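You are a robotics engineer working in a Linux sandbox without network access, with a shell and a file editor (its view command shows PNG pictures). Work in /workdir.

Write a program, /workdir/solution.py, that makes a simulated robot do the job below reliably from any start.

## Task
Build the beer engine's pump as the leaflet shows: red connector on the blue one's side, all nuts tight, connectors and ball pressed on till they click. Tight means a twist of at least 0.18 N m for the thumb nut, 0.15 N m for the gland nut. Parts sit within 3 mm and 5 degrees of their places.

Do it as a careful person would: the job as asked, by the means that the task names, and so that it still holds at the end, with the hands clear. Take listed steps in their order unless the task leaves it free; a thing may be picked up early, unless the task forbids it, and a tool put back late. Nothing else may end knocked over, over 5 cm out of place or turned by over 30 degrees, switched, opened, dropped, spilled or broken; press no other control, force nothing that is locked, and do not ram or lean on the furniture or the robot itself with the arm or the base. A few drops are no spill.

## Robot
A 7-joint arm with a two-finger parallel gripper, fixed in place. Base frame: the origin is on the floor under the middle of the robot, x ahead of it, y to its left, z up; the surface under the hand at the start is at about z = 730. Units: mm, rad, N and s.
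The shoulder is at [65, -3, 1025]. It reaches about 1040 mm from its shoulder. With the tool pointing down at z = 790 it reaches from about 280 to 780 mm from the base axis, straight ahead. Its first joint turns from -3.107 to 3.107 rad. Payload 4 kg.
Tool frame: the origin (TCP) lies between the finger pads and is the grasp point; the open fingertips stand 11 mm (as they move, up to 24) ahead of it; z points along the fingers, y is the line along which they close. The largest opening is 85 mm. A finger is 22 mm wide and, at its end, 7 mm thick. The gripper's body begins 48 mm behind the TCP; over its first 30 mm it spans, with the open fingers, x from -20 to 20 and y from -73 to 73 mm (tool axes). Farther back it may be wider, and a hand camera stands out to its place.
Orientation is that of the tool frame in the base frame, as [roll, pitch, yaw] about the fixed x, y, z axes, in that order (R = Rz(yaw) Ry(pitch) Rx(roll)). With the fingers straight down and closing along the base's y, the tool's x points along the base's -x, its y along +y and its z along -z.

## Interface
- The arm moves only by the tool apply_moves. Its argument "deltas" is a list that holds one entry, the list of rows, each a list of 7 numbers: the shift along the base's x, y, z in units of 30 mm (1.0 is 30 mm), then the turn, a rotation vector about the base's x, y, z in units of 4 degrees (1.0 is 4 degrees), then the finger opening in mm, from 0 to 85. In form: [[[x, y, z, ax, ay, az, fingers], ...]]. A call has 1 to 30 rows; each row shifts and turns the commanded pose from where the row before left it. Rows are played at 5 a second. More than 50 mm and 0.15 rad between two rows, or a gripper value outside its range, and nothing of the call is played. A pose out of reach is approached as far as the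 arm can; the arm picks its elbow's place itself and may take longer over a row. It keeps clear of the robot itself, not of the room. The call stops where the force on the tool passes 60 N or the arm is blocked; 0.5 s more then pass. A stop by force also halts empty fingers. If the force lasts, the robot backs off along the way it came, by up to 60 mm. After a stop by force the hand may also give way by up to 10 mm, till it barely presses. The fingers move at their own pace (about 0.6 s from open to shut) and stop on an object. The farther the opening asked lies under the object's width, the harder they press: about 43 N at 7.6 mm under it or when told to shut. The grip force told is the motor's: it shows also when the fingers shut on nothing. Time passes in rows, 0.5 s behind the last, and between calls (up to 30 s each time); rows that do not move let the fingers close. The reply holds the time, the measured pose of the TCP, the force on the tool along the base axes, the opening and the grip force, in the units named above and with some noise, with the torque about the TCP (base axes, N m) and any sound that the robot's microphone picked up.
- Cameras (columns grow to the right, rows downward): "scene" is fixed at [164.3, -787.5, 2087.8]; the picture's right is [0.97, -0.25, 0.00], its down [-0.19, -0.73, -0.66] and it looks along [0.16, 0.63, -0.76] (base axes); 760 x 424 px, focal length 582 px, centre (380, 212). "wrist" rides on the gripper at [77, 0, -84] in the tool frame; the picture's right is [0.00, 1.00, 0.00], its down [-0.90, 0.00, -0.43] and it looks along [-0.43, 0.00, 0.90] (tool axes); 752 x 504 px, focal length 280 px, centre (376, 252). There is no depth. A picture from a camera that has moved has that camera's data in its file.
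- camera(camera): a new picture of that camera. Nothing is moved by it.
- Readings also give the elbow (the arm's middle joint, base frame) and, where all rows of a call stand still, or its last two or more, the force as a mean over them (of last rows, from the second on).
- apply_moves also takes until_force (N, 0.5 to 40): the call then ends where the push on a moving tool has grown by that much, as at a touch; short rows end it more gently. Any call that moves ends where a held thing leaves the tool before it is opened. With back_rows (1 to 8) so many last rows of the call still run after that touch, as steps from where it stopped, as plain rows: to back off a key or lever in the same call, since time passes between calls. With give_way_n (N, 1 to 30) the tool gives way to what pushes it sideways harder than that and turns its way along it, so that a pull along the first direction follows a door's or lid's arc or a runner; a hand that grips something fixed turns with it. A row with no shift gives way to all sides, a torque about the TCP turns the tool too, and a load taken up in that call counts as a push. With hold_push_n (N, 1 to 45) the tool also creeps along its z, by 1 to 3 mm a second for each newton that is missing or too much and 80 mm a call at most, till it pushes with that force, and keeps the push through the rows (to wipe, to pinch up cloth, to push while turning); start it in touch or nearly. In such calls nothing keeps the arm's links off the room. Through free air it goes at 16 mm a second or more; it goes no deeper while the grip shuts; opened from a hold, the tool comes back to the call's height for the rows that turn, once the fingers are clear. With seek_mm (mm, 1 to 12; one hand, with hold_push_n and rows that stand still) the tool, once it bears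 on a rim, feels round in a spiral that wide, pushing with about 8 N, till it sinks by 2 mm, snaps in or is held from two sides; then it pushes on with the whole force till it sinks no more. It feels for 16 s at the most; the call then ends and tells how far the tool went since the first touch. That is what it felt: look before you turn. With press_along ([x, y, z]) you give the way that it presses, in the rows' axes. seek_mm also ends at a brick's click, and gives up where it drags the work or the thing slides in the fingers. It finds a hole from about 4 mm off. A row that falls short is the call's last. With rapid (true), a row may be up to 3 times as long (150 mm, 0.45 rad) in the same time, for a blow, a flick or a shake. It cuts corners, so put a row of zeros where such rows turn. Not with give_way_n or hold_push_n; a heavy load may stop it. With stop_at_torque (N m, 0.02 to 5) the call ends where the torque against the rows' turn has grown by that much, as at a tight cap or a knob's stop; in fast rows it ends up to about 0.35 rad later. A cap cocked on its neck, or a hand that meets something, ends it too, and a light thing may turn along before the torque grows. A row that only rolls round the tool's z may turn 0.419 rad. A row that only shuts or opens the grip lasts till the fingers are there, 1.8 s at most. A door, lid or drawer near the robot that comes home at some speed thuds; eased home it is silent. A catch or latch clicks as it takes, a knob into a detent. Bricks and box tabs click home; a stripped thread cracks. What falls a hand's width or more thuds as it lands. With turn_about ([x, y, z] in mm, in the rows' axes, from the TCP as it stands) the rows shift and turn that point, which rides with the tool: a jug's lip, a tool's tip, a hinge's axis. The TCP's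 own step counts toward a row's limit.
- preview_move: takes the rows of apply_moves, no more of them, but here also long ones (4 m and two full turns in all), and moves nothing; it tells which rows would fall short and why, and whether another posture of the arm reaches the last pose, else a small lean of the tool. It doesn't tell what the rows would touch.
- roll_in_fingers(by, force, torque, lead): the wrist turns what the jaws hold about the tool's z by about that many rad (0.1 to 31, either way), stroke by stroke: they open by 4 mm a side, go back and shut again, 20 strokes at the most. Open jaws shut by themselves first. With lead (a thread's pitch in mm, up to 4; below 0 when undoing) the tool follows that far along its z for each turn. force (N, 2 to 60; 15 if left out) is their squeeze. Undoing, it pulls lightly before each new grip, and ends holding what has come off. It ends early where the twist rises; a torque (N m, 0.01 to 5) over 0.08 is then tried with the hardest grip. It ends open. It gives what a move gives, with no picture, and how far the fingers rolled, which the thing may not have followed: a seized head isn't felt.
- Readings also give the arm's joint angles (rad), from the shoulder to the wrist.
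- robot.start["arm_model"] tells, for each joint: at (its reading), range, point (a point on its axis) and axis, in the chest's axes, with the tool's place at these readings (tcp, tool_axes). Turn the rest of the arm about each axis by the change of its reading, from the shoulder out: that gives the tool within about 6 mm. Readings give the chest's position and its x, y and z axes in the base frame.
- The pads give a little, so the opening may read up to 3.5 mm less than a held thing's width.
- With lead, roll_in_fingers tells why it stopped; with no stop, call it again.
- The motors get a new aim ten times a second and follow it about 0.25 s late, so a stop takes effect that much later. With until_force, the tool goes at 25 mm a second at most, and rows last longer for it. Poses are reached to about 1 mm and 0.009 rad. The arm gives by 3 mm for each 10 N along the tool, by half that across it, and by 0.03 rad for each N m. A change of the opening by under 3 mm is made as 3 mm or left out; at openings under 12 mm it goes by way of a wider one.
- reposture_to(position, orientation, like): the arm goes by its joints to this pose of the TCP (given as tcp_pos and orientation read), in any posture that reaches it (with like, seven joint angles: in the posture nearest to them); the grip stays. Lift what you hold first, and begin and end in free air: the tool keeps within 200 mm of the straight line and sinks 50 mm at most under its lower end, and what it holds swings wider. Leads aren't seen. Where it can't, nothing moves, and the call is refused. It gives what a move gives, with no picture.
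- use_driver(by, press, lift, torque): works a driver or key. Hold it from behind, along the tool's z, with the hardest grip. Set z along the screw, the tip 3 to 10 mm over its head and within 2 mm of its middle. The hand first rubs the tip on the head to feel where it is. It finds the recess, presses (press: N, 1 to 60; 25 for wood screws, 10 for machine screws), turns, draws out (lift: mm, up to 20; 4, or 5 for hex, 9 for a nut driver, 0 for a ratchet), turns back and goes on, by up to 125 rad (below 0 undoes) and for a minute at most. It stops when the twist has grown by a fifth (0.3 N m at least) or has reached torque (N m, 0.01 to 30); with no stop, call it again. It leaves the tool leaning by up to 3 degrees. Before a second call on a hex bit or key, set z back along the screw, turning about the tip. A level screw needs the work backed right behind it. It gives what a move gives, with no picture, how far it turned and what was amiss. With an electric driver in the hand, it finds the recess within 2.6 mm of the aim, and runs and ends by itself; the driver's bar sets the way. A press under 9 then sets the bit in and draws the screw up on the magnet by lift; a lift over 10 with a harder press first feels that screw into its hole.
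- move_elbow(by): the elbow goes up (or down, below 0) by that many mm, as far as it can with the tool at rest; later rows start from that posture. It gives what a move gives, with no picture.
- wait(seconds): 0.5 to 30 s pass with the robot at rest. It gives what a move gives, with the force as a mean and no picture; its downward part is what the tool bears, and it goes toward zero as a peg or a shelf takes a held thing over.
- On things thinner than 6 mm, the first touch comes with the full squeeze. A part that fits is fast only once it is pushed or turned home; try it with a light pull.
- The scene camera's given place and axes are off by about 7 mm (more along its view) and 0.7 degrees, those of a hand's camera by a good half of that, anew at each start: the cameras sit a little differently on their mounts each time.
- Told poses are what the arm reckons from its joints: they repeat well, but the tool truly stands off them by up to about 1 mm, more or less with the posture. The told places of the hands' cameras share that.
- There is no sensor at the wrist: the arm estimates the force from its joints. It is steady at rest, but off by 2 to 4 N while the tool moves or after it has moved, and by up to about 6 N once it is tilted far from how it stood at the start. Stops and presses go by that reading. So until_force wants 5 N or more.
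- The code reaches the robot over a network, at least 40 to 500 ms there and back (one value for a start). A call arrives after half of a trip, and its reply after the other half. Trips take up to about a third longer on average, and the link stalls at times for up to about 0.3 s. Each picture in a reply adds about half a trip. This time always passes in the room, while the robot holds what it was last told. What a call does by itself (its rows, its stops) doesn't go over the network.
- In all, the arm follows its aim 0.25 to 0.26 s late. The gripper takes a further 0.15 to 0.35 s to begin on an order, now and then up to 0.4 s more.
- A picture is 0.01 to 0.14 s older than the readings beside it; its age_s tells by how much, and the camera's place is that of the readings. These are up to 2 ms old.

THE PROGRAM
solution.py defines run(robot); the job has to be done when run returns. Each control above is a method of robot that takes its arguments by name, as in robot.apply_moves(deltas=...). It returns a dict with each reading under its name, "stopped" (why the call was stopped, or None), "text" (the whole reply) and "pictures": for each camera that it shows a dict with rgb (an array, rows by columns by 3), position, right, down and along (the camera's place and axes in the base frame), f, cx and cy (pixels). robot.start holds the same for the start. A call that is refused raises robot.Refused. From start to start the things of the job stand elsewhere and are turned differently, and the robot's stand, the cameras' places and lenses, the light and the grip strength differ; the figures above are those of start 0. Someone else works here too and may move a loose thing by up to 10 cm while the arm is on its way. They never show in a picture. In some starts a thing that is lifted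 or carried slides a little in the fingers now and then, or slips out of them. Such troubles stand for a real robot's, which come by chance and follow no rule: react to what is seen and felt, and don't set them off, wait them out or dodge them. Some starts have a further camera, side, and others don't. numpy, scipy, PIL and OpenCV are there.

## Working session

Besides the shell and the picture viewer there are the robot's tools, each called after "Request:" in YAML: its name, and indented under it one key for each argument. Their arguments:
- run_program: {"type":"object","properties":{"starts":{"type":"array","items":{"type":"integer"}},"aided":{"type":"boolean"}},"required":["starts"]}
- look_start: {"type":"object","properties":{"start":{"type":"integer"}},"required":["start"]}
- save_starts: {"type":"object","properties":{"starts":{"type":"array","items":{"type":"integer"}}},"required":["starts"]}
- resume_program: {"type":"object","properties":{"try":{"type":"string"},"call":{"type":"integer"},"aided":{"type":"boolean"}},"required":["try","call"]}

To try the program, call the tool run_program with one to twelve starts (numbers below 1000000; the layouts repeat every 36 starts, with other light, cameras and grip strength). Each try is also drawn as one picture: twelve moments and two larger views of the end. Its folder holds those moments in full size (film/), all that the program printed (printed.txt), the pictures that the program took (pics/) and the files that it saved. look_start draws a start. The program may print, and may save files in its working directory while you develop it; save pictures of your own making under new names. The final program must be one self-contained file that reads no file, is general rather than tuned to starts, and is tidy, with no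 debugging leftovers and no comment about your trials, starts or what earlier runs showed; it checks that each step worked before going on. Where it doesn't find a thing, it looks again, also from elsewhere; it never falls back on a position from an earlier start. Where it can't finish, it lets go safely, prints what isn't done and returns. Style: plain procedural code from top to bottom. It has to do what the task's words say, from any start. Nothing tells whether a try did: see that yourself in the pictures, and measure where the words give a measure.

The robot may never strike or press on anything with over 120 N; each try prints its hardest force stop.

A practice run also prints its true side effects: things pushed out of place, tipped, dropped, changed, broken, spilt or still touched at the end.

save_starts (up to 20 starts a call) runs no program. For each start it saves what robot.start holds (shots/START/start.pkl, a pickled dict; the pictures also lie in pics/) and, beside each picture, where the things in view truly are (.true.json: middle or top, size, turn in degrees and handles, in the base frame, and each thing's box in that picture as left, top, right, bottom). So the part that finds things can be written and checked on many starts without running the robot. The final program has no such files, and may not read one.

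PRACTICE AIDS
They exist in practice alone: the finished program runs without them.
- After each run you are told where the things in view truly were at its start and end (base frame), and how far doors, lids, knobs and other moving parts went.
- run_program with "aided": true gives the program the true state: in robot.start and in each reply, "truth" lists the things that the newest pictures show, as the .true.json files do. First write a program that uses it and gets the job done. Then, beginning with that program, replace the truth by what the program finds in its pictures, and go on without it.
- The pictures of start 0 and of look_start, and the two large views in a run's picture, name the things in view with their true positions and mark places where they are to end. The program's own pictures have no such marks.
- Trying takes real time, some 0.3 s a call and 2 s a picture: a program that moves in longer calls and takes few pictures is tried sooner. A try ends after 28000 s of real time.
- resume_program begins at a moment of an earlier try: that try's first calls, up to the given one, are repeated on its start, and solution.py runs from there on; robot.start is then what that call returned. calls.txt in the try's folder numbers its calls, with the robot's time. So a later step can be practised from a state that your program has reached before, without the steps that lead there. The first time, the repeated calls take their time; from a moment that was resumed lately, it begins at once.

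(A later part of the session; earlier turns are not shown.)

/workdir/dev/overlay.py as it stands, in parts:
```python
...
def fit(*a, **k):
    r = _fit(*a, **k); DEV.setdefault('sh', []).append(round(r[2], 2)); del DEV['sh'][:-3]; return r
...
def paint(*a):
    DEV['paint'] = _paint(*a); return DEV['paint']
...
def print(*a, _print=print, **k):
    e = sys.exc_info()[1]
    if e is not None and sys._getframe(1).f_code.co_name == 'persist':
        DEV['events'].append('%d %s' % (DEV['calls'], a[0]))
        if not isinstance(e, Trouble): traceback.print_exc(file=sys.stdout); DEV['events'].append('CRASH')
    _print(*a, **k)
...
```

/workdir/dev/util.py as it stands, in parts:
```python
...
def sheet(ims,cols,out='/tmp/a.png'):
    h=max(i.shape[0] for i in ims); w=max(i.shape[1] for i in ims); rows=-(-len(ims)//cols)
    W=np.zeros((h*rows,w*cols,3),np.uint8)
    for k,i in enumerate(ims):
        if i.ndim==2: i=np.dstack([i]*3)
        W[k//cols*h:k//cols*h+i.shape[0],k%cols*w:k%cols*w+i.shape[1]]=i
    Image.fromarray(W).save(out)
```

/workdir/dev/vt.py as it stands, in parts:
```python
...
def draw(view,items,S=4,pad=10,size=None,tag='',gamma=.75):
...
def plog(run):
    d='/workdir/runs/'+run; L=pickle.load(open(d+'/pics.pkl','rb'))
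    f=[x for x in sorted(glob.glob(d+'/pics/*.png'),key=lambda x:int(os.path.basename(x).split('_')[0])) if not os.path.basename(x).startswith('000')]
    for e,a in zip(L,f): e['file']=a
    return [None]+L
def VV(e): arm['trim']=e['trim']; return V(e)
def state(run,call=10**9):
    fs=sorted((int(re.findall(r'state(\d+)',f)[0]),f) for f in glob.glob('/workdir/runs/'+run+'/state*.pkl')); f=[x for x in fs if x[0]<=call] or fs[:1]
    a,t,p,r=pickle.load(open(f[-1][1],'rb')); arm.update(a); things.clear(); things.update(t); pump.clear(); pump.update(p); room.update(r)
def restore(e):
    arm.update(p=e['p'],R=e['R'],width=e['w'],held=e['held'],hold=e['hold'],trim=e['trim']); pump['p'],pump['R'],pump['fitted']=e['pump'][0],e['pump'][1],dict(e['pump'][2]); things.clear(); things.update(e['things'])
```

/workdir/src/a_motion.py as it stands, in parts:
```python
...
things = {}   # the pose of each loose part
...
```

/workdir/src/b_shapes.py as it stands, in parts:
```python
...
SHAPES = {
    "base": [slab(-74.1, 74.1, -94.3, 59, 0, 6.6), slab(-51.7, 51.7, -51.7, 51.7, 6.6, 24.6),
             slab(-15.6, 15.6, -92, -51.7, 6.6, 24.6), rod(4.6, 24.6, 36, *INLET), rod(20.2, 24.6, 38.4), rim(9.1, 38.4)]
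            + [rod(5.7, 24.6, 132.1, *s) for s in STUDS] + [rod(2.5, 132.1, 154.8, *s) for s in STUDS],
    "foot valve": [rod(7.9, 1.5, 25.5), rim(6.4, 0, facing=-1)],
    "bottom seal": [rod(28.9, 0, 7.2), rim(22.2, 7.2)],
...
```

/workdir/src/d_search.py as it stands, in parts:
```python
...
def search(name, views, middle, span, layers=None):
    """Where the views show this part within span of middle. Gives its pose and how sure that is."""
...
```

```bash
cd /workdir; sed -n '1690,1895p' runs/028_start184/out.txt | grep -v " pic \|settle\|look_from\|take/\|take " | cut -c1-290 | sed 's/take_standing.//; s/array//; s/ q \[[^]]*\] \[[^]]*\]//' | head -100
```

```text
  1403 2374s feel_in   ('part', ([-38.5 ,  41.81, 159.77])) F [-0.5 -1.3 -0.9] w 25.3 38.2 
  1404 2375s feel_in/hold_at  until_force=10 ('part', ([-41.55,  39.72, 158.41])) F [-0.8 -0.8 -0.2] w 25.3 38.1 
  1405 2377s feel_in/lower  until_force=6 ('part', ([-41.54,  39.27, 156.09])) F [-0.6 -1.5  1.6] w 25.3 37.6 stopped in row 4: the force on the tool changed by as much as was asked; the commanded pose now lies on the row's line, as far along as
  1406 2378s feel_in   ('part', ([-41.6 ,  39.35, 160.1 ])) F [ 0.  -0.5 -1. ] w 25.3 37.6 
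    > check_hold thumb nut 3 [ 0.13  0.71 -0.  ] 0.79
  1408 2380s feel_in/hold_at  until_force=10 ('part', ([-38.  ,  40.36, 157.83])) F [ 0.9 -2.6  1.8] w 25.3 38.2 
  1409 2382s feel_in/lower  until_force=6 ('part', ([-37.93,  40.49, 155.94])) F [-1.1 -2.5  2.4] w 25.3 37.5 stopped in row 4: the force on the tool changed by as much as was asked; the commanded pose now lies on the row's line, as far along as
  1410 2383s feel_in   ('part', ([-38.13,  40.04, 160.13])) F [-1.  -0.9 -1.6] w 25.3 37.4 
  1411 2384s feel_in/hold_at  until_force=10 ('part', ([-40.8 ,  41.65, 158.86])) F [-0.6 -1.1 -0.2] w 25.3 38.0 
  1413 2387s feel_in/lower  until_force=6 ('part', ([-40.77,  42.75, 156.09])) F [-0.5 -2.   0.9] w 25.3 38.2 stopped in row 3: the force on the tool changed by as much as was asked; the commanded pose now lies on the row's line, as far along as
  1414 2388s feel_in   ('part', ([-40.89,  42.84, 160.09])) F [ 0.8 -0.9 -0.6] w 25.3 38.1 
  1415 2390s feel_in/hold_at  until_force=10 ('part', ([-40.07,  37.69, 157.76])) F [-0.1 -1.8  0.4] w 25.3 38.1 
  1419 2395s feel_in/lower  until_force=6 ('part', ([-40.69,  36.61, 153.53])) F [ 1.6 -1.1 -0.5] w 25.3 38.4 stopped in row 4: the force on the tool changed by as much as was asked; the commanded pose now lies on the row's line, as far along as
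  1420 2419s screw_tight roll_in_fingers  ('tcp', ([488.2, 347. , 913. ])) F [-0.5 -1.5  2. ] w 0.0 30.4 heard: thud, thud, thud | fingers rolled: 4.538 | stopped: the grip shut on nothing
  1421 2422s screw_tight roll_in_fingers  ('tcp', ([488.2, 347. , 913. ])) F [-0.5 -1.5  2. ] w 0.0 30.4 fingers rolled: 0.0 | stopped: the jaws are shut, and hold nothing
  1422 2424s screw_tight roll_in_fingers  ('tcp', ([488.2, 347. , 913. ])) F [-0.5 -1.5  2. ] w 0.0 30.6 fingers rolled: 0.0 | stopped: the jaws are shut, and hold nothing
  1423 2427s screw_tight roll_in_fingers  ('tcp', ([488.2, 347. , 913. ])) F [-0.4 -1.5  2.1] w 0.0 30.4 fingers rolled: 0.0 | stopped: the jaws are shut, and hold nothing
  1424 2429s screw_tight roll_in_fingers  ('tcp', ([488.2, 347. , 913. ])) F [-0.4 -1.5  2.1] w 0.0 30.6 fingers rolled: 0.0 | stopped: the jaws are shut, and hold nothing
  1425 2432s screw_tight roll_in_fingers  ('tcp', ([488.2, 347. , 913. ])) F [-0.4 -1.5  2.1] w 0.0 30.1 fingers rolled: 0.0 | stopped: the jaws are shut, and hold nothing
  1426 2434s screw_tight roll_in_fingers  ('tcp', ([488.2, 347. , 913. ])) F [-0.4 -1.5  2.1] w 0.0 30.2 fingers rolled: 0.0 | stopped: the jaws are shut, and hold nothing
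  1427 2436s screw_tight roll_in_fingers  ('tcp', ([488.2, 347. , 913. ])) F [-0.3 -1.5  2.1] w 0.0 30.1 fingers rolled: 0.0 | stopped: the jaws are shut, and hold nothing
  1428 2439s screw_tight roll_in_fingers  ('tcp', ([488.2, 347. , 913. ])) F [-0.3 -1.5  2.2] w 0.0 30.5 fingers rolled: 0.0 | stopped: the jaws are shut, and hold nothing
  1429 2441s screw_tight roll_in_fingers  ('tcp', ([488.2, 347. , 913. ])) F [-0.3 -1.4  2.2] w 0.0 30.3 fingers rolled: 0.0 | stopped: the jaws are shut, and hold nothing
  1430 2443s let_go/set_grip   ('tcp', ([488.2, 347. , 913. ])) F [-0.4 -1.5  2.2] w 36.9 0.1 
  1431 2444s let_go/rise   ('tcp', ([487.9, 346.7, 937.9])) F [-0.4 -0.7  0.1] w 36.9 0.1 
    > refit_pump 0.13 [498.08 401.6  730.2 ] 0.86
    > seen_in_place thumb nut 3 False [-39.88  38.43 144.  ] [0.22, 0.23] 0.58 []
== thumb nut 4 1435
    > confirm thumb nut 4 True [146.13 533.64 730.  ] [0. 0. 1.] 0.86
    > confirm thumb nut 4 True [146.38 533.5  730.  ] [0. 0. 1.] 0.85
    > confirm thumb nut 4 True [146.33 533.53 730.  ] [0. 0. 1.] 0.84
    > check_hold thumb nut 4 [-0.05 -0.07 -0.  ] 0.96
  1450 2478s bring/travel   ('part', ([ 38.88, -41.52, 180.56])) F [-0.8 -0.9  0.3] w 25.3 37.8 
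    > check_hold thumb nut 4 [ 0.09 -0.   -0.  ] 0.94
    > refit_pump 1.14 [498.77 401.25 730.2 ] 0.77
    > sight thumb nut [ 40. -40.] 0.29
  1452 2480s feel_in/hold_at  until_force=10 ('part', ([ 39.21, -40.63, 159.07])) F [ 0.  -2.1  1.6] w 25.3 38.0 
  1455 2484s feel_in/lower  until_force=6 ('part', ([ 40.28, -39.37, 154.7 ])) F [ 0.1 -1.6  2.1] w 25.3 36.9 stopped in row 5: the force on the tool changed by as much as was asked; the commanded pose now lies on the row's line, as far along as
  1456 2486s feel_in   ('part', ([ 40.59, -39.2 , 158.41])) F [ 1.4 -1.8 -0.5] w 25.3 38.1 
    > check_hold thumb nut 4 [ 0.13  0.62 -0.  ] 0.88
  1458 2488s feel_in/hold_at  until_force=10 ('part', ([ 39.37, -40.01, 158.58])) F [ 0.9 -2.5 -0.8] w 25.3 38.1 
  1459 2490s feel_in/lower  until_force=6 ('part', ([ 39.54, -40.03, 154.68])) F [ 0.1 -1.8  1.3] w 25.3 38.0 stopped in row 4: the force on the tool changed by as much as was asked; the commanded pose now lies on the row's line, as far along as
  1460 2491s feel_in   ('part', ([ 39.15, -39.97, 158.68])) F [ 0.4 -1.8 -0.4] w 25.3 37.7 
  1461 2492s feel_in/hold_at  until_force=10 ('part', ([ 39.23, -40.02, 158.28])) F [ 0.4 -1.8 -0.4] w 25.3 37.9 
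  1463 2495s feel_in/lower  until_force=6 ('part', ([ 40.32, -40.65, 154.67])) F [-0.2 -3.1  2.8] w 25.3 37.9 stopped in row 4: the force on the tool changed by as much as was asked; the commanded pose now lies on the row's line, as far along as
  1464 2496s feel_in   ('part', ([ 40.4 , -40.94, 158.36])) F [ 0.9 -3.1  0.4] w 25.3 37.7 
  1465 2498s feel_in/hold_at  until_force=10 ('part', ([ 40.31, -39.54, 159.19])) F [ 0.3 -1.1  0. ] w 25.3 37.8 
  1466 2499s feel_in/lower  until_force=6 ('part', ([ 40.74, -39.49, 154.3 ])) F [-0.5 -1.9  2.7] w 25.3 37.1 stopped in row 4: the force on the tool changed by as much as was asked; the commanded pose now lies on the row's line, as far along as t
  1467 2501s feel_in   ('part', ([ 40.42, -39.5 , 158.6 ])) F [-0.5 -2.  -0.4] w 25.3 37.8 
    > check_hold thumb nut 4 [0.17 0.39 0.  ] 0.89
  1469 2502s feel_in/hold_at  until_force=10 ('part', ([ 39.18, -39.82, 157.89])) F [-0.2 -2.6 -0.3] w 25.3 38.0 
  1470 2504s feel_in/lower  until_force=6 ('part', ([ 39.1 , -40.45, 154.57])) F [-0.9 -3.2  2.8] w 25.3 38.2 stopped in row 4: the force on the tool changed by as much as was asked; the commanded pose now lies on the row's line, as far along as
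  1471 2506s feel_in   ('part', ([ 39.03, -40.13, 158.38])) F [-0.3 -2.2  0.1] w 25.3 37.7 
  1472 2507s feel_in/hold_at  until_force=10 ('part', ([ 41.4 , -40.58, 157.98])) F [ 0.6 -2.6  1.4] w 25.3 37.4 
  1473 2509s feel_in/lower  until_force=6 ('part', ([ 41.04, -40.33, 154.68])) F [ 0.2 -2.8  2.8] w 25.3 38.2 stopped in row 5: the force on the tool changed by as much as was asked; the commanded pose now lies on the row's line, as far along as
  1474 2510s feel_in   ('part', ([ 41.02, -40.43, 158.48])) F [-0.9 -2.7 -0.8] w 25.3 37.6 
  1475 2511s feel_in/hold_at  until_force=10 ('part', ([ 39.43, -38.43, 157.92])) F [ 0.4 -1.4 -0.3] w 25.3 38.0 
  1476 2513s feel_in/lower  until_force=6 ('part', ([ 39.6 , -38.02, 154.83])) F [ 0.9 -2.   2.6] w 25.3 37.2 stopped in row 4: the force on the tool changed by as much as was asked; the commanded pose now lies on the row's line, as far along as t
  1477 2514s feel_in   ('part', ([ 39.51, -39.05, 158.4 ])) F [-0.7 -2.7 -0.9] w 25.3 37.8 
    > check_hold thumb nut 4 [ 0.09  0.43 -0.  ] 0.87
  1479 2516s feel_in/hold_at  until_force=10 ('part', ([ 39.38, -41.7 , 158.04])) F [ 0.  -3.   0.4] w 25.3 37.9 
  1480 2518s feel_in/lower  until_force=6 ('part', ([ 39.48, -42.72, 153.71])) F [ 3.  -1.4  2.7] w 25.3 37.8 stopped in row 4: the force on the tool changed by as much as was asked; the commanded pose now lies on the row's line, as far along as
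  1481 2519s feel_in   ('part', ([ 39.9 , -41.33, 157.45])) F [ 0.9 -2.5  0.6] w 25.3 37.8 
  1482 2521s feel_in/hold_at  until_force=10 ('part', ([ 41.19, -38.4 , 157.44])) F [ 0.9 -1.7  0.6] w 25.3 37.2 
  1485 2525s feel_in/lower  until_force=6 ('part', ([ 41.48, -39.68, 154.79])) F [-0.2 -2.2  3.1] w 25.3 38.2 stopped in row 4: the force on the tool changed by as much as was asked; the commanded pose now lies on the row's line, as far along as
  1486 2526s feel_in   ('part', ([ 41.42, -39.5 , 158.6 ])) F [ 0.3 -2.3  0.3] w 25.3 38.3 
  1487 2528s feel_in/hold_at  until_force=10 ('part', ([ 37.87, -38.99, 158.  ])) F [ 0.4 -1.4  0.7] w 25.3 37.8 
  1491 2533s feel_in/lower  until_force=6 ('part', ([ 38.9 , -39.55, 154.69])) F [ 0.7 -1.6  3. ] w 25.3 38.4 stopped in row 4: the force on the tool changed by as much as was asked; the commanded pose now lies on the row's line, as far along as
  1492 2534s feel_in   ('part', ([ 38.75, -39.18, 158.8 ])) F [ 0.9 -2.3 -0.1] w 25.3 37.7 
    > check_hold thumb nut 4 [0.54 0.3  0.  ] 0.88
  1494 2536s feel_in/hold_at  until_force=10 ('part', ([ 40.31, -41.32, 156.95])) F [-0.2 -2.2  1. ] w 25.3 37.6 
  1498 2541s feel_in/lower  until_force=6 ('part', ([ 41.09, -41.54, 154.55])) F [-0.1 -2.2  2.3] w 25.3 37.7 stopped in row 4: the force on the tool changed by as much as was asked; the commanded pose now lies on the row's line, as far along as
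  1499 2542s feel_in   ('part', ([ 41.12, -41.34, 158.65])) F [ 1.2 -2.5  0.5] w 25.3 37.9 
  1500 2544s feel_in/hold_at  until_force=10 ('part', ([ 40.85, -38.43, 158.13])) F [ 1.  -2.  -0.2] w 25.3 38.3 
  1501 2545s feel_in/lower  until_force=6 ('part', ([ 40.85, -37.93, 154.84])) F [-0.8 -2.8  2.4] w 25.3 38.0 stopped in row 4: the force on the tool changed by as much as was asked; the commanded pose now lies on the row's line, as far along as t
  1502 2547s feel_in   ('part', ([ 40.95, -38.14, 158.53])) F [ 0.4 -1.7  0.6] w 25.3 38.4 
  1503 2548s feel_in/hold_at  until_force=10 ('part', ([ 37.68, -40.83, 156.25])) F [-0.7 -1.8  0.2] w 25.3 37.6 
  1505 2551s feel_in/lower  until_force=6 ('part', ([ 38.16, -40.88, 154.66])) F [-0.6 -1.8  2.3] w 25.3 38.3 stopped in row 5: the force on the tool changed by as much as was asked; the commanded pose now lies on the row's line, as far along as
  1506 2552s feel_in   ('part', ([ 38.34, -41.15, 158.25])) F [ 0.8 -1.8 -0.5] w 25.3 37.8 
    > check_hold thumb nut 4 [-0.17  0.52  0.  ] 0.89
  1508 2554s feel_in/hold_at  until_force=10 ('part', ([ 41.8 , -40.64, 157.57])) F [ 0.7 -1.7  0.2] w 25.3 38.1 
  1509 2556s feel_in/lower  until_force=6 ('part', ([ 41.98, -40.91, 154.57])) F [ 0.5 -3.2  2.9] w 25.3 37.9 stopped in row 4: the force on the tool changed by as much as was asked; the commanded pose now lies on the row's line, as far along as
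  1510 2557s feel_in   ('part', ([ 41.96, -40.28, 158.58])) F [ 0.5 -1.8  1. ] w 25.3 37.6 
  1511 2558s feel_in/hold_at  until_force=10 ('part', ([ 39.49, -38.41, 158.32])) F [ 0.6 -1.9 -0.3] w 25.3 38.0 
  1515 2564s feel_in/lower  until_force=6 ('part', ([ 39.53, -38.06, 154.53])) F [ 1.1 -2.2  1.6] w 25.3 37.8 stopped in row 5: the force on the tool changed by as much as was asked; the commanded pose now lies on the row's line, as far along as t
  1516 2565s feel_in   ('part', ([ 39.37, -39.07, 158.3 ])) F [ 0.2 -1.3 -0.5] w 25.3 38.2 
  1517 2566s feel_in/hold_at  until_force=10 ('part', ([ 40.11, -42.16, 157.43])) F [ 0.2 -2.1 -0.1] w 25.3 37.9 
  1518 2568s feel_in/lower  until_force=6 ('part', ([ 39.1 , -44.19, 149.37])) F [ 1.8 -1.   3.3] w 25.3 37.5 stopped in row 5: the force on the tool changed by as much as was asked; the commanded pose now lies on the row's line, as far along as
  1519 2631s screw_tight roll_in_fingers  ('tcp', ([506.3, 457.4, 910.6])) F [ 1.5 -1.3  1.2] w 38.4 0.1 fingers rolled: 15.882
  1520 2704s screw_tight roll_in_fingers  ('tcp', ([506.5, 458.1, 908.9])) F [-0.7 -2.7  2.1] w 38.4 0.1 fingers rolled: 15.708
  1521 2754s screw_tight roll_in_fingers  ('tcp', ([506.5, 458.2, 908.1])) F [-0.2 -2.   0.5] w 38.4 0.2 fingers rolled: 6.51 | stopped: the twist at the wrist rose to the torque asked for
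  1522 2755s let_go/set_grip   ('tcp', ([506.5, 458.1, 908. ])) F [-0.2 -2.   0.4] w 38.4 0.0 
  1523 2756s let_go/rise   ('tcp', ([506.3, 458.1, 932.3])) F [-0.3 -0.8  0.3] w 38.4 0.0 
    > refit_pump 0.65 [498.   401.92 730.2 ] 0.9
    > seen_in_place thumb nut 4 True [ 38.93 -44.11 144.  ] [0.76, 0.75] 0.55 [(([ 39.18, -44.2 , 150.87]), 0)]
  1528 2767s tighten_all/tighten_again/travel   ('tcp', ([442. , 410.1, 966.8])) F [ 2.2 -1.5  0.7] w 37.2 0.0 
  1529 2768s tighten_all/tighten_again/travel   ('tcp', ([442.8, 410.7, 929. ])) F [-0.7 -0.7  2.7] w 37.2 0.0 
    > sight thumb nut [39.19 35.89] 0.0
  1531 2771s tighten_all/tighten_again  until_force=10 ('tcp', ([442.4, 409.7, 903.9])) F [-0.1 -2.   1.7] w 37.2 0.1 
  1533 2786s tighten_all/tighten_again/screw_tight roll_in_fingers  ('tcp', ([442.5, 409.6, 904.5])) F [ 0.9 -1.3  1.3] w 39.1 0.2 fingers rolled: 0.367 | stopped: the twist at the wrist rose to the torque asked for
```

```bash
cd /workdir; awk '/== red conn/{n++} n>=1' runs/028_start187/out.txt | grep -v "settle\|look_from/travel" | cut -c1-200 | sed 's/take_standing.//; s/array//; s/ q \[[^]]*\] \[[^]]*\]//' | sed -n '1,200p' | grep -A60 "set_down/let_go/rise" | head -75
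```

```text
  657 2053s stand_up/set_down/let_go/rise   ('tcp', ([ 460.2, -335.9,  798.6])) F [ 0.2 -0.1  0.2] w 36.8 0.0 
  659 pic 151 take/look_from/look
    > confirm red connector True [ 474.49 -348.22  730.  ] [-0. -0.  1.] 0.85
  660 2058s take/travel   ('tcp', ([ 475.4, -348.2,  812.5])) F [-2.3 -1.3  1.5] w 36.8 0.1 
  661 2059s take/travel   ('tcp', ([ 475.7, -348. ,  810.7])) F [-2.9 -1.3  1.2] w 36.8 0.2 
  662 pic 152 take/look
    > confirm red connector True [ 474.5  -347.59  730.  ] [-0. -0.  1.] 0.82
    > confirm red connector True [ 474.62 -347.78  730.  ] [-0. -0.  1.] 0.82
  663 2062s take  until_force=12 ('tcp', ([ 475.6, -347.6,  775.2])) F [-1.5 -0.3  0.9] w 36.8 0.0 
  665 2064s take   ('tcp', ([ 474.2, -348. ,  772.3])) F [-0.8 -0.4  0.9] w 36.8 0.1 
  666 2066s take/set_grip   ('tcp', ([ 474.3, -347.9,  772.5])) F [-0.9 -0.5  1. ] w 18.8 36.7 
  667 2067s take/pause wait  ('tcp', ([ 474.3, -347.9,  772.5])) F [-0.9 -0.4  1.1] w 18.8 36.5 
  668 2069s take   ('part', ([-216.05, -323.72,   27.7 ])) F [-0.3 -0.1 -1.9] w 18.8 36.8 
  669 pic 153 take/look
    > check_hold red connector [-0.3   0.08 -0.  ] 0.83
  670 2071s bring/travel   ('part', ([-152.65, -274.83,   45.1 ])) F [-2.1 -0.5 -0.6] w 0.0 29.7 stopped in row 6: the held thing left the tool; the comm
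  671 pic 154 bring/travel/look
red connector: it slipped out of the fingers
  672 2073s free_hand/set_grip   ('tcp', ([ 521.3, -282.2,  817.6])) F [-2.3 -1.  -1.2] w 12.0 0.2 
  673 2075s free_hand/rise   ('tcp', ([ 521.1, -282. ,  847.9])) F [-1.4  0.2  0. ] w 12.0 0.1 
  675 pic 155 find/look_round/look_from/look
  677 pic 156 find/look_round/look_from/look
  679 pic 157 find/look_round/look_from/look
  682 pic 158 find/look_round/look_from/look
    > search red connector [ 495.51 -326.05  739.29] [0.88 0.48 0.  ] 0.85
  684 pic 159 find/look_round/look_from/look
  686 pic 160 find/look_round/look_from/look
  688 pic 161 find/look_round/look_from/look
    > search red connector [ 495.34 -325.96  739.29] [0.88 0.48 0.  ] 0.81
== red connector 688
  690 pic 162 stand_up/take/look_from/look
    > confirm red connector True [ 496.21 -325.72  739.29] [0.88 0.48 0.  ] 0.92
  691 2109s stand_up/take/travel   ('tcp', ([ 521.1, -312.6,  792. ])) F [-1.6 -2.4  1.3] w 36.4 0.0 
  692 2110s stand_up/take/travel   ('tcp', ([ 522. , -313.1,  788.7])) F [-1.7 -2.5  1.6] w 36.4 0.0 
  693 pic 163 stand_up/take/look
    > confirm red connector True [ 496.19 -325.63  739.29] [0.88 0.48 0.  ] 0.86
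    > confirm red connector True [ 496.22 -325.62  739.29] [0.88 0.48 0.  ] 0.88
  694 2113s stand_up/take  until_force=12 ('tcp', ([ 521.4, -312.9,  761. ])) F [-2.5 -2.3  2.5] w 36.4 0.0 
  698 2117s stand_up/take   ('tcp', ([ 522.1, -311.9,  756.8])) F [-1.5 -2.3  1. ] w 36.4 0.1 
  699 2119s stand_up/take/set_grip   ('tcp', ([ 522. , -311.9,  757. ])) F [-1.3 -2.8  0.5] w 18.8 36.8 
  700 2120s stand_up/take/pause wait  ('tcp', ([ 522. , -311.9,  757. ])) F [-1.3 -3.   0.6] w 18.8 36.9 
  701 2122s stand_up/take   ('part', ([-188.77, -309.49,   37.69])) F [-2.1 -2.1 -1.5] w 18.8 36.9 
  702 pic 164 stand_up/take/look
    > check_hold red connector [ 0.    0.24 -0.  ] 0.83
  703 2128s stand_up/set_down/travel   ('part', ([-186.23, -301.59,   20.8 ])) F [-1.5 -0.9  0.2] w 18.8 37.3 
  704 2130s stand_up/set_down  until_force=8 ('part', ([-185.32, -301.66,    6.  ])) F [-0.3 -0.5  2.1] w 18.8 37.0 
  705 2132s stand_up/set_down  until_force=6 ('part', ([-185.32, -302.22,    1.63])) F [ 0.5 -1.   5.6] w 18.8 36.9 
  706 2133s stand_up/set_down/let_go/set_grip   ('tcp', ([ 483.8, -306. ,  759.3])) F [-0.6 -0.2  0.9] w 36.8 0.0 
  707 2134s stand_up/set_down/let_go/rise   ('tcp', ([ 483.9, -306. ,  799.6])) F [-1.8 -0.9  0.8] w 36.8 0.1 
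  709 pic 165 stand_up/find/look_round/look_from/look
  713 pic 166 stand_up/find/look_round/look_from/look
  715 pic 167 stand_up/find/look_round/look_from/look
  717 pic 168 stand_up/find/look_round/look_from/look
    > search red connector [ 498.04 -318.13  730.  ] [0. 0. 1.] 0.32
  719 pic 169 stand_up/find/look_round/look_from/look
  721 pic 170 stand_up/find/look_round/look_from/look
  723 pic 171 stand_up/find/look_round/look_from/look
    > search red connector [ 498.07 -317.67  730.  ] [0. 0. 1.] 0.3
  725 pic 172 stand_up/find/look_round/look_from/look
  727 pic 173 stand_up/find/look_round/look_from/look
  729 pic 174 stand_up/find/look_round/look_from/look
  731 pic 175 stand_up/find/look_round/look_from/look
    > search red connector [ 498.4  -318.01  730.  ] [0. 0. 1.] 0.4
  733 pic 176 stand_up/find/look_round/look_from/look
  735 pic 177 stand_up/find/look_round/look_from/look
  737 pic 178 stand_up/find/look_round/look_from/look
    > search red connector [ 498.04 -317.7   730.  ] [0. 0. 1.] 0.29
  739 pic 179 stand_up/find/look_round/look_from/look
  741 pic 180 stand_up/find/look_round/look_from/look
  743 pic 181 stand_up/find/look_round/look_from/look
  745 pic 182 stand_up/find/look_round/look_from/look
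    > search red connector None False 0.0
  747 pic 183 stand_up/find/sweep/look_from/look
  749 pic 184 stand_up/find/sweep/look_from/look
  751 pic 185 stand_up/find/sweep/look_from/look
```

```bash
cd /workdir/dev; cat > t34.py <<'EOF'
from vt import *
run='028_start187'; L=plog(run); state(run,700); ims=[]
for i,pose in ((163,None),(166,1),(169,1),(170,1),(171,1)):
    e=L[i]; restore(e); v=VV(e); pose=things['red connector'] if pose is None else (np.array([498.07,-317.67,730]),np.eye(3))
    ims.append(draw(v,[(SHAPES['red connector'],*pose)],size=240,pad=14,tag=str(i)))
    print(i,fit(SHAPES['red connector'],*pose,[v],[2,2,0,0,0,0])[2],paint([v],'red connector',*pose),[(t['centre'],t['tilt']) for t in e['truth'] if t['name']=='outlet connector'])
sheet(ims,5)
EOF
python3 t34.py
```

```text
163 0.8562457256717294 0.29265606 []
166 0.8177367889596959 0.0712107 []
169 0.8628576983311964 0.091550216 []
170 0.7818520378950408 0.05935708 []
171 0.8647214703052079 0.16557397 []
```

View /tmp/a.png

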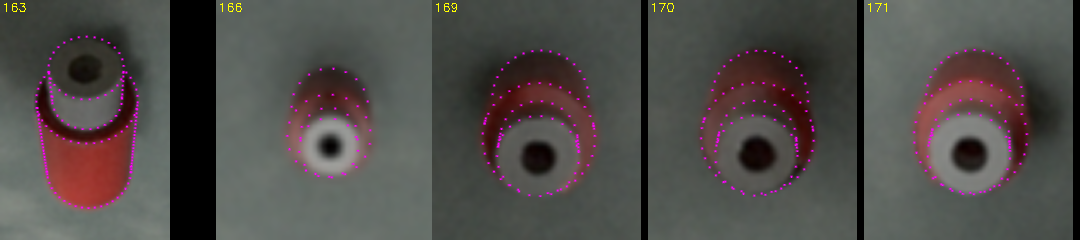

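```bash
cd /workdir; f() { grep -v "settle\|^    \^\|^  File\|^Traceback\|^    [a-z]\|^ *~" | cut -c1-${1:-170} | sed 's/take_standing.//; s/array//; s/ q \[[^]]*\] \[[^]]*\]//'; }; grep "search gland nut" runs/028_start915/out.txt; awk '/== gland nut/,0' runs/028_start915/out.txt | f | grep -v "look_from/travel" | head -40; echo; awk '/== raise piston/,/== top block/' runs/028_start901/out.txt | f | grep -v "look_from/travel" | grep -v "sweep" | head -30; echo; awk '/== raise barrel/,/== thumb nut/' runs/028_start910/out.txt | f | grep -v "look_from/travel\| pic \|confirm\|take/travel\|take  " | head -50
```

```text
    > search gland nut [ 509.63 -507.8   730.  ] [0. 0. 1.] 0.41
    > search gland nut [ 510.84 -506.29  730.  ] [0. 0. 1.] 0.31
    > search gland nut [290.86 253.65 730.  ] [0. 0. 1.] 0.49
    > search gland nut [429.72 122.75 730.  ] [0. 0. 1.] 0.2
== gland nut
  217 pic 77 find/sweep/look_from/look
  219 pic 78 find/sweep/look_from/look
  221 pic 79 find/sweep/look_from/look
  223 pic 80 find/sweep/look_from/look
  225 pic 81 find/sweep/look_from/look
  227 pic 82 find/sweep/look_from/look
  229 pic 83 find/sweep/look_from/look
  231 pic 84 find/sweep/look_from/look
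  233 pic 85 find/sweep/look_from/look
  235 pic 86 find/sweep/look_from/look
  237 pic 87 find/sweep/look_from/look
  239 pic 88 find/sweep/look_from/look
    > search gland nut [290.86 253.65 730.  ] [0. 0. 1.] 0.49
  241 pic 89 find/look_round/look_from/look
  243 pic 90 find/look_round/look_from/look
  245 pic 91 find/look_round/look_from/look
    > search gland nut [429.72 122.75 730.  ] [0. 0. 1.] 0.2
<run_path>.Trouble: it is not to be found
  246 434s free_hand/rise   ('tcp', ([307.9, 221.8, 853. ])) F [-0.7  1.3 -0.2] w 85.2 0.0 

== raise piston
  59 pic 21 find/look_round/look_from/look
  61 pic 22 find/look_round/look_from/look
  63 pic 23 find/look_round/look_from/look
  65 pic 24 find/look_round/look_from/look
    > search piston [679.09  59.34 753.89] [ 0.06 -0.99 -0.13] 0.35
  67 pic 25 find/look_round/look_from/look
  69 pic 26 find/look_round/look_from/look
  71 pic 27 find/look_round/look_from/look
    > search piston [678.65  59.29 753.89] [ 0.09 -0.99 -0.13] 0.28
  73 pic 28 find/look_round/look_from/look
  75 pic 29 find/look_round/look_from/look
  77 pic 30 find/look_round/look_from/look
  79 pic 31 find/look_round/look_from/look
    > search piston [364.94 337.96 778.49] [ 0.69  0.72 -0.13] 0.3
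  81 pic 32 find/look_round/look_from/look
  83 pic 33 find/look_round/look_from/look
  85 pic 34 find/look_round/look_from/look
    > search piston [333.45 258.02 754.6 ] [0. 0. 1.] 0.36
    > search piston [270.97 307.03 736.6 ] [0. 0. 1.] 0.37
  110 pic 46 find/look_round/look_from/look
  112 pic 47 find/look_round/look_from/look
  114 pic 48 find/look_round/look_from/look
    > search piston [315.44 260.42 754.6 ] [0. 0. 1.] 0.34
<run_path>.Trouble: it is not to be found
  115 223s free_hand/rise   ('tcp', ([281.6, 290.5, 941.4])) F [-0.8  2.1  0.7] w 85.1 0.0 
== top block

== raise barrel
    > search barrel [473.16 288.43 754.96] [-0.96 -0.29  0.  ] 0.36
    > search barrel [383.09 259.16 754.96] [0.95 0.33 0.  ] 0.49
  166 273s stand_up/take_anyhow/take/set_grip   ('tcp', ([411.7, 269. , 764.2])) F [-0.2 -0.6  2.2] w 50.4 36.4 
  167 274s stand_up/take_anyhow/take/pause wait  ('tcp', ([411.8, 269.1, 764.2])) F [-0.1 -0.6  2.1] w 50.4 36.3 
    > check_hold barrel [ 0.6  -0.36 -0.  ] 0.6
  170 278s stand_up/set_down/travel   ('part', ([ 86.11, 315.12,  46.03])) F [-0.1 -0.2 -0.3] w 50.4 36.6 
  171 279s stand_up/set_down  until_force=8 ('part', ([ 86.3 , 315.34,  30.66])) F [ 0.1 -1.4  1.5] w 50.4 36.3 
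  172 281s stand_up/set_down  until_force=6 ('part', ([ 86.94, 315.65,  24.73])) F [ 1.  -1.2  3.4] w 50.4 36.6 
  173 282s stand_up/set_down/let_go/set_grip   ('tcp', ([422.3, 252.7, 763.9])) F [ 1.1 -1.1  2.1] w 69.3 0.1 
  174 283s stand_up/set_down/let_go/rise   ('tcp', ([422.1, 252.4, 804.2])) F [ 0.4 -1.1  0. ] w 69.3 0.1 
  183 293s stand_up/take_anyhow/take/set_grip   ('tcp', ([423.1, 250.1, 764.6])) F [-0.4 -0.8  1.4] w 50.4 36.6 
  184 294s stand_up/take_anyhow/take/pause wait  ('tcp', ([423.1, 250.1, 764.6])) F [-0.5 -1.   1.4] w 50.4 36.4 
    > check_hold barrel [-0.24 -0.24 -0.  ] 0.63
  187 298s stand_up/set_down/travel   ('part', ([ 86.33, 315.42,  45.23])) F [ 0.2 -0.6 -0.4] w 50.4 36.7 
  188 299s stand_up/set_down  until_force=8 ('part', ([ 86.92, 315.1 ,  29.93])) F [ 0.  -1.2  2.2] w 50.4 37.1 
  189 300s stand_up/set_down  until_force=6 ('part', ([ 86.99, 315.19,  24.83])) F [ 0.4 -1.4  2.5] w 50.4 36.5 
  190 302s stand_up/set_down/let_go/set_grip   ('tcp', ([422.3, 252.3, 764.5])) F [ 0.9 -1.4  1.5] w 68.5 0.0 
  191 303s stand_up/set_down/let_go/rise   ('tcp', ([421.9, 251.9, 804.1])) F [0.7 0.1 0.2] w 68.5 0.2 
  202 314s stand_up/take_anyhow/take/set_grip   ('tcp', ([422.6, 253.1, 763.4])) F [-0.7 -0.3  2.5] w 50.0 37.2 
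  203 315s stand_up/take_anyhow/take/pause wait  ('tcp', ([422.6, 253.1, 763.4])) F [-0.9 -0.1  2.4] w 50.0 35.7 
    > check_hold barrel [ 0.49 -0.23 -0.  ] 0.47
  206 319s stand_up/set_down/travel   ('part', ([ 86.35, 316.81,  45.53])) F [ 1.  -1.4 -0.8] w 50.0 36.4 
  207 320s stand_up/set_down  until_force=8 ('part', ([ 86.42, 317.  ,  30.43])) F [ 1.8 -1.2  1.8] w 50.0 36.5 
  208 322s stand_up/set_down  until_force=6 ('part', ([ 86.83, 316.96,  25.33])) F [ 1.9 -1.1  3.8] w 50.0 36.5 
  209 323s stand_up/set_down/let_go/set_grip   ('tcp', ([422.7, 252.1, 762.4])) F [ 1.8 -1.6  2. ] w 68.9 0.1 
  210 324s stand_up/set_down/let_go/rise   ('tcp', ([422.9, 252.4, 802.7])) F [ 0.5 -0.4  0.1] w 68.9 0.0 
  219 334s stand_up/take_anyhow/take/set_grip   ('tcp', ([423.6, 253.7, 763.8])) F [-0.2  0.1  3.3] w 50.0 37.2 
  220 335s stand_up/take_anyhow/take/pause wait  ('tcp', ([423.6, 253.7, 763.8])) F [-0.1  0.   3.3] w 50.0 37.2 
    > check_hold barrel [ 0.43 -0.57  0.  ] 0.66
  223 339s stand_up/set_down/travel   ('part', ([ 85.73, 316.3 ,  45.4 ])) F [-0.5 -0.1 -0.5] w 50.0 37.1 
  224 340s stand_up/set_down  until_force=8 ('part', ([ 86.5 , 316.99,  30.2 ])) F [ 0.  -0.5  2.8] w 50.0 36.6 
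  225 342s stand_up/set_down  until_force=6 ('part', ([ 86.59, 316.95,  25.  ])) F [-0.5 -0.1  4.9] w 50.0 36.6 
  226 343s stand_up/set_down/let_go/set_grip   ('tcp', ([422.8, 251.4, 762.5])) F [-0.1  0.2  3.2] w 68.9 0.2 
  227 344s stand_up/set_down/let_go/rise   ('tcp', ([422.4, 251.1, 803.1])) F [-0.5 -0.3  0. ] w 68.9 0.1 
  236 354s stand_up/take_anyhow/take/set_grip   ('tcp', ([421.3, 253.1, 763.3])) F [ 0.3 -0.8  2.2] w 50.0 36.4 
  237 355s stand_up/take_anyhow/take/pause wait  ('tcp', ([421.3, 253.1, 763.3])) F [ 0.2 -0.8  2.1] w 50.0 37.3 
    > check_hold barrel [-0.07 -0.43 -0.  ] 0.65
  240 359s stand_up/set_down/travel   ('part', ([ 86.25, 316.44,  44.87])) F [0.4 0.5 0. ] w 50.0 37.1 
  241 360s stand_up/set_down  until_force=8 ('part', ([ 86.64, 316.62,  29.37])) F [ 0.9 -0.5  2.5] w 50.0 36.7 
  242 361s stand_up/set_down  until_force=6 ('part', ([ 87.1 , 316.68,  25.1 ])) F [0.1 0.2 5.4] w 50.0 36.6 
  243 362s stand_up/set_down/let_go/set_grip   ('tcp', ([422.2, 252.3, 762.4])) F [ 0.7 -0.1  3.2] w 68.9 0.0 
  244 363s stand_up/set_down/let_go/rise   ('tcp', ([422.4, 250.8, 802.7])) F [ 0.4 -0.4 -0.3] w 68.9 0.1 
  254 374s stand_up/take_anyhow/take/set_grip   ('tcp', ([423.1, 252.7, 764.1])) F [ 1.2 -1.1  2.2] w 50.0 36.8 
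  255 375s stand_up/take_anyhow/take/pause wait  ('tcp', ([423.1, 252.7, 764.1])) F [ 1.  -1.2  2.3] w 50.0 37.0 
    > check_hold barrel [-0.19 -0.2  -0.  ] 0.67
  258 379s stand_up/set_down/travel   ('part', ([ 86.21, 316.78,  45.24])) F [ 0.2 -0.6  0.8] w 50.0 37.0 
  259 380s stand_up/set_down  until_force=8 ('part', ([ 86.2 , 316.46,  29.94])) F [ 0.3 -1.   3. ] w 50.0 36.6 
  260 382s stand_up/set_down  until_force=6 ('part', ([ 86.86, 316.45,  25.14])) F [ 0.6 -0.8  4.8] w 50.0 36.7 
  261 383s stand_up/set_down/let_go/set_grip   ('tcp', ([423.1, 251.8, 762.9])) F [ 0.7 -0.8  3.8] w 68.9 0.1 
```

```bash
cd /workdir; grep -h "> seen_in_place" runs/02[68]_start*/out.txt | sed 's/thumb nut [0-9]/thumb nut/' | python3 -c "
import sys,re,collections
D=collections.defaultdict(list)
for l in sys.stdin:
    m=re.search(r'seen_in_place (.*) (True|False) \[.*?\] \[(.*?)\] ([\d.]+)',l)
    if m: D[m[1]].append((m[2]=='True',max(eval(m[3])),float(m[4])))
for k,v in D.items(): print(k,len(v),sum(not x[0] for x in v),sorted(x[1] for x in v)[:5],sorted(x[2] for x in v)[:3])
"; grep -ho "heard: [a-z, ]*" runs/02[168]*/out.txt | sort | uniq -c; grep -h "heard: \(snap\|click\)" runs/02[168]*/out.txt | awk '{print $3,$4}' | sort | uniq -c
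```

```text
foot valve 17 0 [0.71, 0.73, 0.77, 0.77, 0.78] [0.28, 0.3, 0.34]
bottom seal 17 0 [0.84, 0.86, 0.86, 0.87, 0.87] [0.67, 0.7, 0.73]
barrel 15 0 [0.59, 0.6, 0.7, 0.7, 0.7] [0.08, 0.11, 0.13]
piston 15 0 [0.77, 0.78, 0.84, 0.85, 0.85] [0.59, 0.61, 0.61]
flap valve 15 0 [0.7, 0.74, 0.78, 0.78, 0.79] [0.27, 0.31, 0.33]
top seal 15 0 [0.77, 0.78, 0.81, 0.81, 0.83] [0.67, 0.68, 0.7]
top block 13 0 [0.75, 0.8, 0.81, 0.82, 0.84] [0.41, 0.42, 0.43]
thumb nut 56 2 [0.23, 0.33, 0.76, 0.78, 0.79] [0.31, 0.33, 0.35]
gland seal 11 0 [0.74, 0.76, 0.76, 0.76, 0.77] [0.5, 0.57, 0.59]
gland nut 11 0 [0.81, 0.83, 0.83, 0.83, 0.83] [0.48, 0.53, 0.58]
blue connector 11 5 [0.0, 0.0, 0.0, 0.0, 0.0] [0.13, 0.13, 0.14]
red connector 10 0 [0.79, 0.81, 0.84, 0.85, 0.85] [0.06, 0.07, 0.07]
ball 14 0 [0.76, 0.76, 0.76, 0.76, 0.78] [0.36, 0.36, 0.36]
     45 heard: snap
     11 heard: thud
      8 heard: thud 
      1 heard: thud, thud
      1 heard: thud, thud, thud 
      1 press ('part',
     21 press hold_push_n=18
     18 press hold_push_n=25
      2 press_home/press hold_push_n=20
      3 press_home/press hold_push_n=30
```

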